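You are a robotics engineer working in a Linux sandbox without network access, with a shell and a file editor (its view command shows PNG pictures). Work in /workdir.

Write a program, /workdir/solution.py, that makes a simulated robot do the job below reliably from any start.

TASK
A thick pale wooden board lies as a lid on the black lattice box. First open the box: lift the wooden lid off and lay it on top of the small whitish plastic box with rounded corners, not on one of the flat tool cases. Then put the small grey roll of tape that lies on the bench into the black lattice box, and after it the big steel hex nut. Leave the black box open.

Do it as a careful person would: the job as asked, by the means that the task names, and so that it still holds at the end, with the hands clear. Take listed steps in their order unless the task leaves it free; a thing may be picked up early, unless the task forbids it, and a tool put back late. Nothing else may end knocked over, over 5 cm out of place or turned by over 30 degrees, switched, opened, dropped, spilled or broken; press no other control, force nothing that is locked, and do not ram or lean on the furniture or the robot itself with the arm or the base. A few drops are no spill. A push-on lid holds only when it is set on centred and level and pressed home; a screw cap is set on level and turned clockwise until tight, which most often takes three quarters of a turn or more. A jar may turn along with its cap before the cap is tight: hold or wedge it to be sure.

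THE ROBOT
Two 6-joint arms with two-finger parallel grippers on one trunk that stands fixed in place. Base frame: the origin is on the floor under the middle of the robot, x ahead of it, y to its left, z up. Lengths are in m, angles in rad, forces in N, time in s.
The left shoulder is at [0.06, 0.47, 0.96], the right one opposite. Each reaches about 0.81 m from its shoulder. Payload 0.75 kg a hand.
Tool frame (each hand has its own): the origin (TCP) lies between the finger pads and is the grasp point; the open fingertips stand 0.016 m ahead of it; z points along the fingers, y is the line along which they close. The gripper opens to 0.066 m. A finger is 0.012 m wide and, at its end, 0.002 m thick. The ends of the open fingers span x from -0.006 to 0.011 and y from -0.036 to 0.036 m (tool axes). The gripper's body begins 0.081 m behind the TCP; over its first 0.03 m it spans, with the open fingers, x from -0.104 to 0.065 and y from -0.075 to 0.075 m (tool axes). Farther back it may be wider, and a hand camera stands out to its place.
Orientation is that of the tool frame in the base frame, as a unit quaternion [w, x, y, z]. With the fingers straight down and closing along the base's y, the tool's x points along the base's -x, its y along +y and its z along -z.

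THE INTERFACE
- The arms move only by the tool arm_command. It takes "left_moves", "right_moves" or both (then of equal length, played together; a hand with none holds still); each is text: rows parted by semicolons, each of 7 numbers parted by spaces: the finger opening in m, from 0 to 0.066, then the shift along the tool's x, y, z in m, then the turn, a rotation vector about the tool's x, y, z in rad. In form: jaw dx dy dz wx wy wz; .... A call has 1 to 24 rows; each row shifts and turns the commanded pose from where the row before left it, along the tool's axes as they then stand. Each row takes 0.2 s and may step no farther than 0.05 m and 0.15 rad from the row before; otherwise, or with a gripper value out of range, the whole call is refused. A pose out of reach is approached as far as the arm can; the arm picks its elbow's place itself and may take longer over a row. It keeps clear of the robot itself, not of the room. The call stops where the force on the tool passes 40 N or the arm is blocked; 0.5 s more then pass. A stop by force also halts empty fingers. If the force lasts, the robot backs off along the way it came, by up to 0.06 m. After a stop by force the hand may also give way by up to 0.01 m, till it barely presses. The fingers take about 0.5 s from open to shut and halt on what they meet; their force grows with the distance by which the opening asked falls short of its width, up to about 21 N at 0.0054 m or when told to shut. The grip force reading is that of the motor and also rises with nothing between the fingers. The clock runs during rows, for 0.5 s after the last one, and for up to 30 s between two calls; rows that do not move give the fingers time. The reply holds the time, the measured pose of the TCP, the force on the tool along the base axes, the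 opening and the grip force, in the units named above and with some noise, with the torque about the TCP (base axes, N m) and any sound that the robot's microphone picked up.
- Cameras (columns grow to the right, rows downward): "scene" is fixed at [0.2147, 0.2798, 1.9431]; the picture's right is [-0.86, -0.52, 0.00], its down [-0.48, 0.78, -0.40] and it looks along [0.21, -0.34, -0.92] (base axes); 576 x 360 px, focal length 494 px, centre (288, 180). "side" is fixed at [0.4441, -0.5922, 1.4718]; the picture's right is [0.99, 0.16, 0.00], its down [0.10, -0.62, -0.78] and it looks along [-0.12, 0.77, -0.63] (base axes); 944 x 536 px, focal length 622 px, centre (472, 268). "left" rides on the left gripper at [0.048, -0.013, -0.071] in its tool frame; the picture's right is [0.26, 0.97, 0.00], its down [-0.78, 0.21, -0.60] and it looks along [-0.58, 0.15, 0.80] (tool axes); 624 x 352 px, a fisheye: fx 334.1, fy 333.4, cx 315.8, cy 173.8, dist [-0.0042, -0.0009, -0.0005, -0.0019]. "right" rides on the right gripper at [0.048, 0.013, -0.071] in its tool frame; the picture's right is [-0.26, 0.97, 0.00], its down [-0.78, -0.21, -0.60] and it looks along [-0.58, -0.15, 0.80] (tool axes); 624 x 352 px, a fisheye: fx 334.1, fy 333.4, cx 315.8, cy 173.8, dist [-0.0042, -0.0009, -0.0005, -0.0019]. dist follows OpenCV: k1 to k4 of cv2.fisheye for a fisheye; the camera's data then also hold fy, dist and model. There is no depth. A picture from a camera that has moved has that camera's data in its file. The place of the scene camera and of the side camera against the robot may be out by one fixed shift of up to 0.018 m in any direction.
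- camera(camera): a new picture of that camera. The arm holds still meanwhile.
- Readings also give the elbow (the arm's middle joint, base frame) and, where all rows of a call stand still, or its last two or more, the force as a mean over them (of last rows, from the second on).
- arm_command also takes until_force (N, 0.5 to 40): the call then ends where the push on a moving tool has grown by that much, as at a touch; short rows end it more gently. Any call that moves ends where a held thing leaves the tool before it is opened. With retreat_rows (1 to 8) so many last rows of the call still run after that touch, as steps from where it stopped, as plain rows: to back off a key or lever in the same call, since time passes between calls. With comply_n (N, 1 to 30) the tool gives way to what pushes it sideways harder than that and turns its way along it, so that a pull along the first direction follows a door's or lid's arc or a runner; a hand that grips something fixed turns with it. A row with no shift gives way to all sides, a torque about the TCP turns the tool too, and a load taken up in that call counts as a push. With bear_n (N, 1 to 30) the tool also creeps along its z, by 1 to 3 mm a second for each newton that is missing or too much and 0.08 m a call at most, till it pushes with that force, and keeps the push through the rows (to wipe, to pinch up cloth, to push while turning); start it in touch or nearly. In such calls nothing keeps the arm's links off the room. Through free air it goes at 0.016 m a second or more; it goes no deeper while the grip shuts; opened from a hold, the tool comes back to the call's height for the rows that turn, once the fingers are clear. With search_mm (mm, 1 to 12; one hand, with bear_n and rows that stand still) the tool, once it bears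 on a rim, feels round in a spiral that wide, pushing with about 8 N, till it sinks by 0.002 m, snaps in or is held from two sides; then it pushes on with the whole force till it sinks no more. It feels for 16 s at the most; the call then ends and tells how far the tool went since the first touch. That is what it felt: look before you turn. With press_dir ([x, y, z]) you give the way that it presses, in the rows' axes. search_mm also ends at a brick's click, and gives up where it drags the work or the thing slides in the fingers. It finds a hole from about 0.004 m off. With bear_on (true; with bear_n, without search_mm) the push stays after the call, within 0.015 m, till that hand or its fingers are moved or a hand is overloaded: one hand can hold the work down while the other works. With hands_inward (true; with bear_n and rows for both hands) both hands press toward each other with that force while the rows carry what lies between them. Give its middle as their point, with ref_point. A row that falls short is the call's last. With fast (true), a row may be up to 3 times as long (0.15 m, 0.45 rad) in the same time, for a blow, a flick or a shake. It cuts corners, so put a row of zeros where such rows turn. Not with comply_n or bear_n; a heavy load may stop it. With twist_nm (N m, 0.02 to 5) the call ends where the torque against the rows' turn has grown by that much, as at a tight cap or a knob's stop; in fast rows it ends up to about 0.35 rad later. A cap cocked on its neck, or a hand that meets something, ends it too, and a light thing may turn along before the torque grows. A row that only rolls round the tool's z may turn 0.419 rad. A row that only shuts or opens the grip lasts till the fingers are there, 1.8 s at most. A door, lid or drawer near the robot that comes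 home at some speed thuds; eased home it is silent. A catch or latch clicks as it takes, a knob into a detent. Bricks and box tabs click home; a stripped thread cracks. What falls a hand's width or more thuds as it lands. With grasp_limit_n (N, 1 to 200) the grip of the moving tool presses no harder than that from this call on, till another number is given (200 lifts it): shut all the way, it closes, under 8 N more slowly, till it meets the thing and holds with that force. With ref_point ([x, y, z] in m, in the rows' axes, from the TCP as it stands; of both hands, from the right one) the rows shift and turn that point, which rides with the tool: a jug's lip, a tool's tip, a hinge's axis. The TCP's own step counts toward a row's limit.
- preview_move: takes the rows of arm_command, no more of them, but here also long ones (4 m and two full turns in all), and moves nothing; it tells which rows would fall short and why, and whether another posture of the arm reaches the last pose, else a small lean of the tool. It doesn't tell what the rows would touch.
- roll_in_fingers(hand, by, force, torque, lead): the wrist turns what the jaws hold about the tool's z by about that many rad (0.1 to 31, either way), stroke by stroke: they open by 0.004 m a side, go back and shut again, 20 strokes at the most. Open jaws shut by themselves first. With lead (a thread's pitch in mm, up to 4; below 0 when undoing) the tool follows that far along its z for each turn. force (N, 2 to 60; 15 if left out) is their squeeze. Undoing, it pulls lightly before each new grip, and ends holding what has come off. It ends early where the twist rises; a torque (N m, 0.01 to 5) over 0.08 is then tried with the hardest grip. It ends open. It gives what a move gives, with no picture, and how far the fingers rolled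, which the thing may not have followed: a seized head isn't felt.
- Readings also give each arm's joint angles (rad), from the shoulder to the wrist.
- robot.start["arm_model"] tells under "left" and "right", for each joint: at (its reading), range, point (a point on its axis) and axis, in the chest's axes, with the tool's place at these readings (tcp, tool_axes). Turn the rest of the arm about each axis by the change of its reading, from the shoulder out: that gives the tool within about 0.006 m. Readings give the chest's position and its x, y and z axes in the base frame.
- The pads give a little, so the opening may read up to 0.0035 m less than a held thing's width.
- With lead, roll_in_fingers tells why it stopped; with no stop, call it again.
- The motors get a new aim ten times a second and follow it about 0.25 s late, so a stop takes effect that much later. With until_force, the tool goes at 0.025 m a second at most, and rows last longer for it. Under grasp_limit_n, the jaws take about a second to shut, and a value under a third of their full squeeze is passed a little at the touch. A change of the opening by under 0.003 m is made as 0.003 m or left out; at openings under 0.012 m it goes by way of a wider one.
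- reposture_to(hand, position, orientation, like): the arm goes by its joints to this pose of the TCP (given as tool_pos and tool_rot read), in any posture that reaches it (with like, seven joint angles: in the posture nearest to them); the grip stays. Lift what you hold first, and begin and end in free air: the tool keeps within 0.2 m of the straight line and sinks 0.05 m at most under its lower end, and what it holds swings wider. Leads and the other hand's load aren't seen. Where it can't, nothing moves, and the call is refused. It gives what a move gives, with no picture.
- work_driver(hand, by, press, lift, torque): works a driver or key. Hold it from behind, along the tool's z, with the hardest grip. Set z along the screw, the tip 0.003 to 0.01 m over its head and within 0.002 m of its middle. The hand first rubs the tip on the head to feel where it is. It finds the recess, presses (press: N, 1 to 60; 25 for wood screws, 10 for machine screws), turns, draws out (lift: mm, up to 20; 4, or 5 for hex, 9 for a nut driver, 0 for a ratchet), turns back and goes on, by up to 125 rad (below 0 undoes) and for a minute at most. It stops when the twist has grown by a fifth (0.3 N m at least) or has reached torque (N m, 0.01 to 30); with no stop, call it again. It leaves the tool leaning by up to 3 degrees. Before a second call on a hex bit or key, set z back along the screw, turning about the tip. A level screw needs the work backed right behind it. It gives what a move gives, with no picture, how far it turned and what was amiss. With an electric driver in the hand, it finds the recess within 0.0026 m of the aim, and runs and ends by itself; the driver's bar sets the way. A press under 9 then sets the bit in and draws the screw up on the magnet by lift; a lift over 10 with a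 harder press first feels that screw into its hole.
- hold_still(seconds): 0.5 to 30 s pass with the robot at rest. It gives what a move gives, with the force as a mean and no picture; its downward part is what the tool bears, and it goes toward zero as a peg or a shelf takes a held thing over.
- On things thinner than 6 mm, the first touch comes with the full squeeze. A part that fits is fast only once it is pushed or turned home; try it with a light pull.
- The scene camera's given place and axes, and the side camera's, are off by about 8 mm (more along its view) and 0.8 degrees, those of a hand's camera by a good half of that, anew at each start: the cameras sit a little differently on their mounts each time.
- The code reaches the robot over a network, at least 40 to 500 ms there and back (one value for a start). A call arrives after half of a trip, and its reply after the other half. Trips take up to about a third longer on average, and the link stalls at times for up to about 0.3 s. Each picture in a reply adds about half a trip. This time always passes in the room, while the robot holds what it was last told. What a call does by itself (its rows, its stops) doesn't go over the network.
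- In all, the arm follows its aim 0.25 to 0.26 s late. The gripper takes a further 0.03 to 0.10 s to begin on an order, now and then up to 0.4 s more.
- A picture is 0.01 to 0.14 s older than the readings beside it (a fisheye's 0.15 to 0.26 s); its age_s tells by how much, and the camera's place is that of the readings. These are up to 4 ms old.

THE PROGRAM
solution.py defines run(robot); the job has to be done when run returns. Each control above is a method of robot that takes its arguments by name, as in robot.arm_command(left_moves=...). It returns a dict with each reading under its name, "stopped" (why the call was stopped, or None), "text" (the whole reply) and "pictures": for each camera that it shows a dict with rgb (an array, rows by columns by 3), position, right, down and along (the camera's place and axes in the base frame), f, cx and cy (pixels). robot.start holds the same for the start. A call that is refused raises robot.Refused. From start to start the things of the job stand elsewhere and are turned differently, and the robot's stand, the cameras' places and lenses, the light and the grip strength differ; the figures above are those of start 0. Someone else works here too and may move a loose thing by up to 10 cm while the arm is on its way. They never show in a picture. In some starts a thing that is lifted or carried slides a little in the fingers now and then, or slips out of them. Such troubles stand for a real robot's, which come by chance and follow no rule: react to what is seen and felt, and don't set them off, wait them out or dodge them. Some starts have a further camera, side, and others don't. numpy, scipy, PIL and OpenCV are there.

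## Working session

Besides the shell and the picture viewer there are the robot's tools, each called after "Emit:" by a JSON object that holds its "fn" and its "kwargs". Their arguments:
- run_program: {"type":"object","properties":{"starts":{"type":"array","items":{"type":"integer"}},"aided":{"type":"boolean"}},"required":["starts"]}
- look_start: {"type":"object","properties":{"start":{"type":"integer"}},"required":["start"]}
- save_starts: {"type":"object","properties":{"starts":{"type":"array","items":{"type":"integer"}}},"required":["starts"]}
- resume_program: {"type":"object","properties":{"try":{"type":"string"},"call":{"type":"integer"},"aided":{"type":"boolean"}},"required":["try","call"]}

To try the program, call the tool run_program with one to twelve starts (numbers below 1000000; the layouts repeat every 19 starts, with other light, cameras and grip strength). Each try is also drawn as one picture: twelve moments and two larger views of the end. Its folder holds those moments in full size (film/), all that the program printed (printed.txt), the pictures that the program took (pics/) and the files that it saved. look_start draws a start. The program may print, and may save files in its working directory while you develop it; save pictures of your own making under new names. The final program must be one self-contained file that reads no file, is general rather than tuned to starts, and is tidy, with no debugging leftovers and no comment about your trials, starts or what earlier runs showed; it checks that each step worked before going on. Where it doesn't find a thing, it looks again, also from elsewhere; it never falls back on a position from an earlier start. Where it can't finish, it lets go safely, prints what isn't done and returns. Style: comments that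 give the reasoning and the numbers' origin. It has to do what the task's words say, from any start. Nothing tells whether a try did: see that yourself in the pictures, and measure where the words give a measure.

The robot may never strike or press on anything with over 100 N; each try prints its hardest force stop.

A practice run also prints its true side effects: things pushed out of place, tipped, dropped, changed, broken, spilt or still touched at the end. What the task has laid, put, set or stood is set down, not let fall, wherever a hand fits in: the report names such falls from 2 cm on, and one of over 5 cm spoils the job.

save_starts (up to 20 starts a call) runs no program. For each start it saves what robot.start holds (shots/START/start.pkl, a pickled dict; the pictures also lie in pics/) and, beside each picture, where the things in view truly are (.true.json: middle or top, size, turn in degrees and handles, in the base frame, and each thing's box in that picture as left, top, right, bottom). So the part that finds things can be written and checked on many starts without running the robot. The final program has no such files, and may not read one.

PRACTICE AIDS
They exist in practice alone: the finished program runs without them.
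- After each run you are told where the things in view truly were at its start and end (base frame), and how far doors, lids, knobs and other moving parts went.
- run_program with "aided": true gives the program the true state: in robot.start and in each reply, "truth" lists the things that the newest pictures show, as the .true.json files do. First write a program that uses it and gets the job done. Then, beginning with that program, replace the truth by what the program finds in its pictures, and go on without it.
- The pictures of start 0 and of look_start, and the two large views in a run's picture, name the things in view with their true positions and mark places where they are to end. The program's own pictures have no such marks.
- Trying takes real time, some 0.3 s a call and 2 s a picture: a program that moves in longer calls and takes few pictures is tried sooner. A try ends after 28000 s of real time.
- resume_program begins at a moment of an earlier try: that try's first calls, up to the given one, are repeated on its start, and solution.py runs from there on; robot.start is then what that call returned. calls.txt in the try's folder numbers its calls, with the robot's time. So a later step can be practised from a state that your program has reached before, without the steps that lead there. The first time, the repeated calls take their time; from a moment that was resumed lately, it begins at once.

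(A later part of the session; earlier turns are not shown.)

View /workdir/runs/041_start320/film.png

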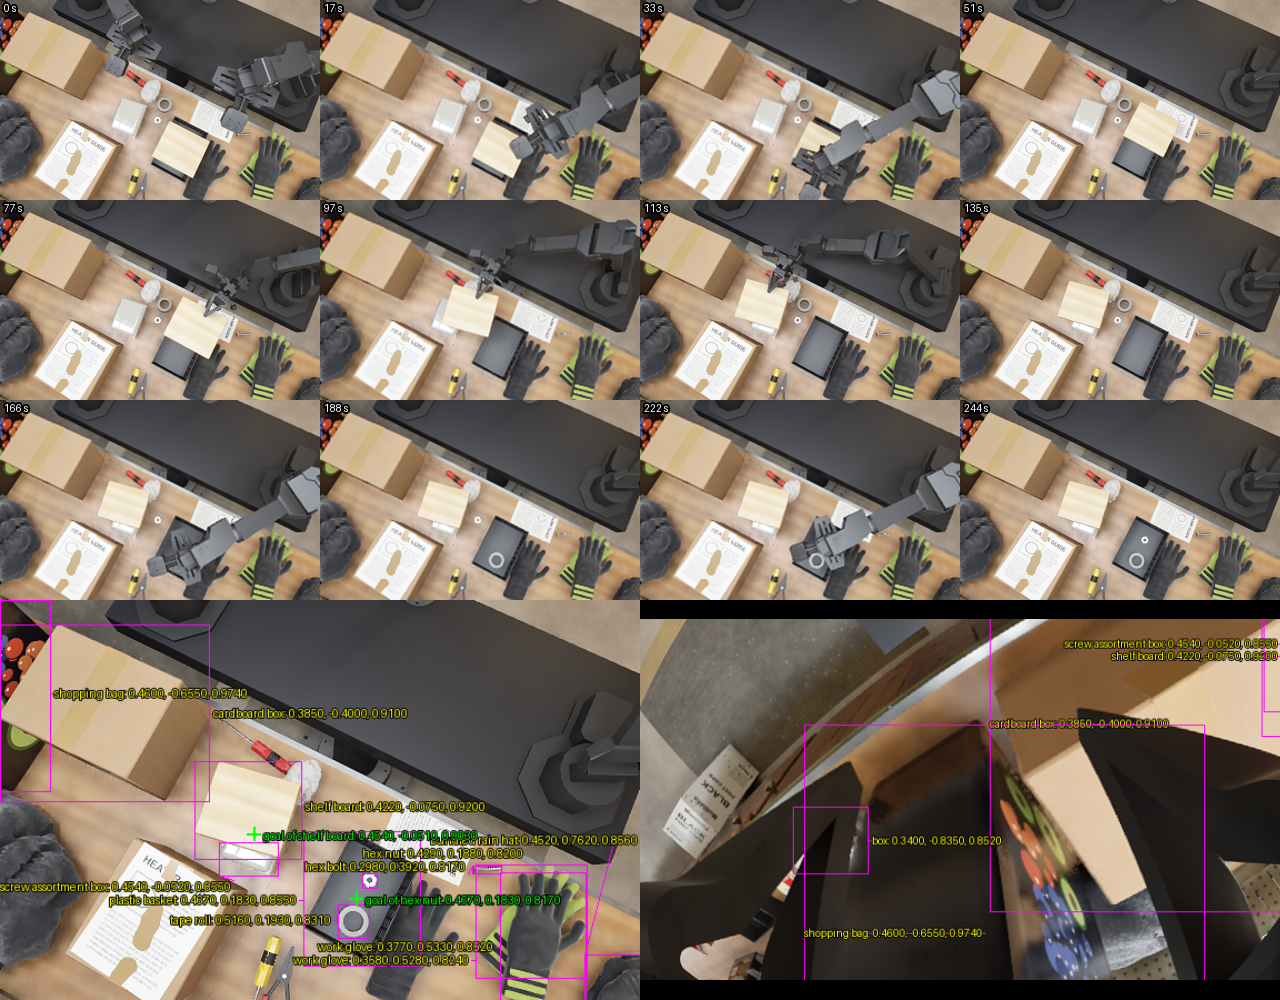

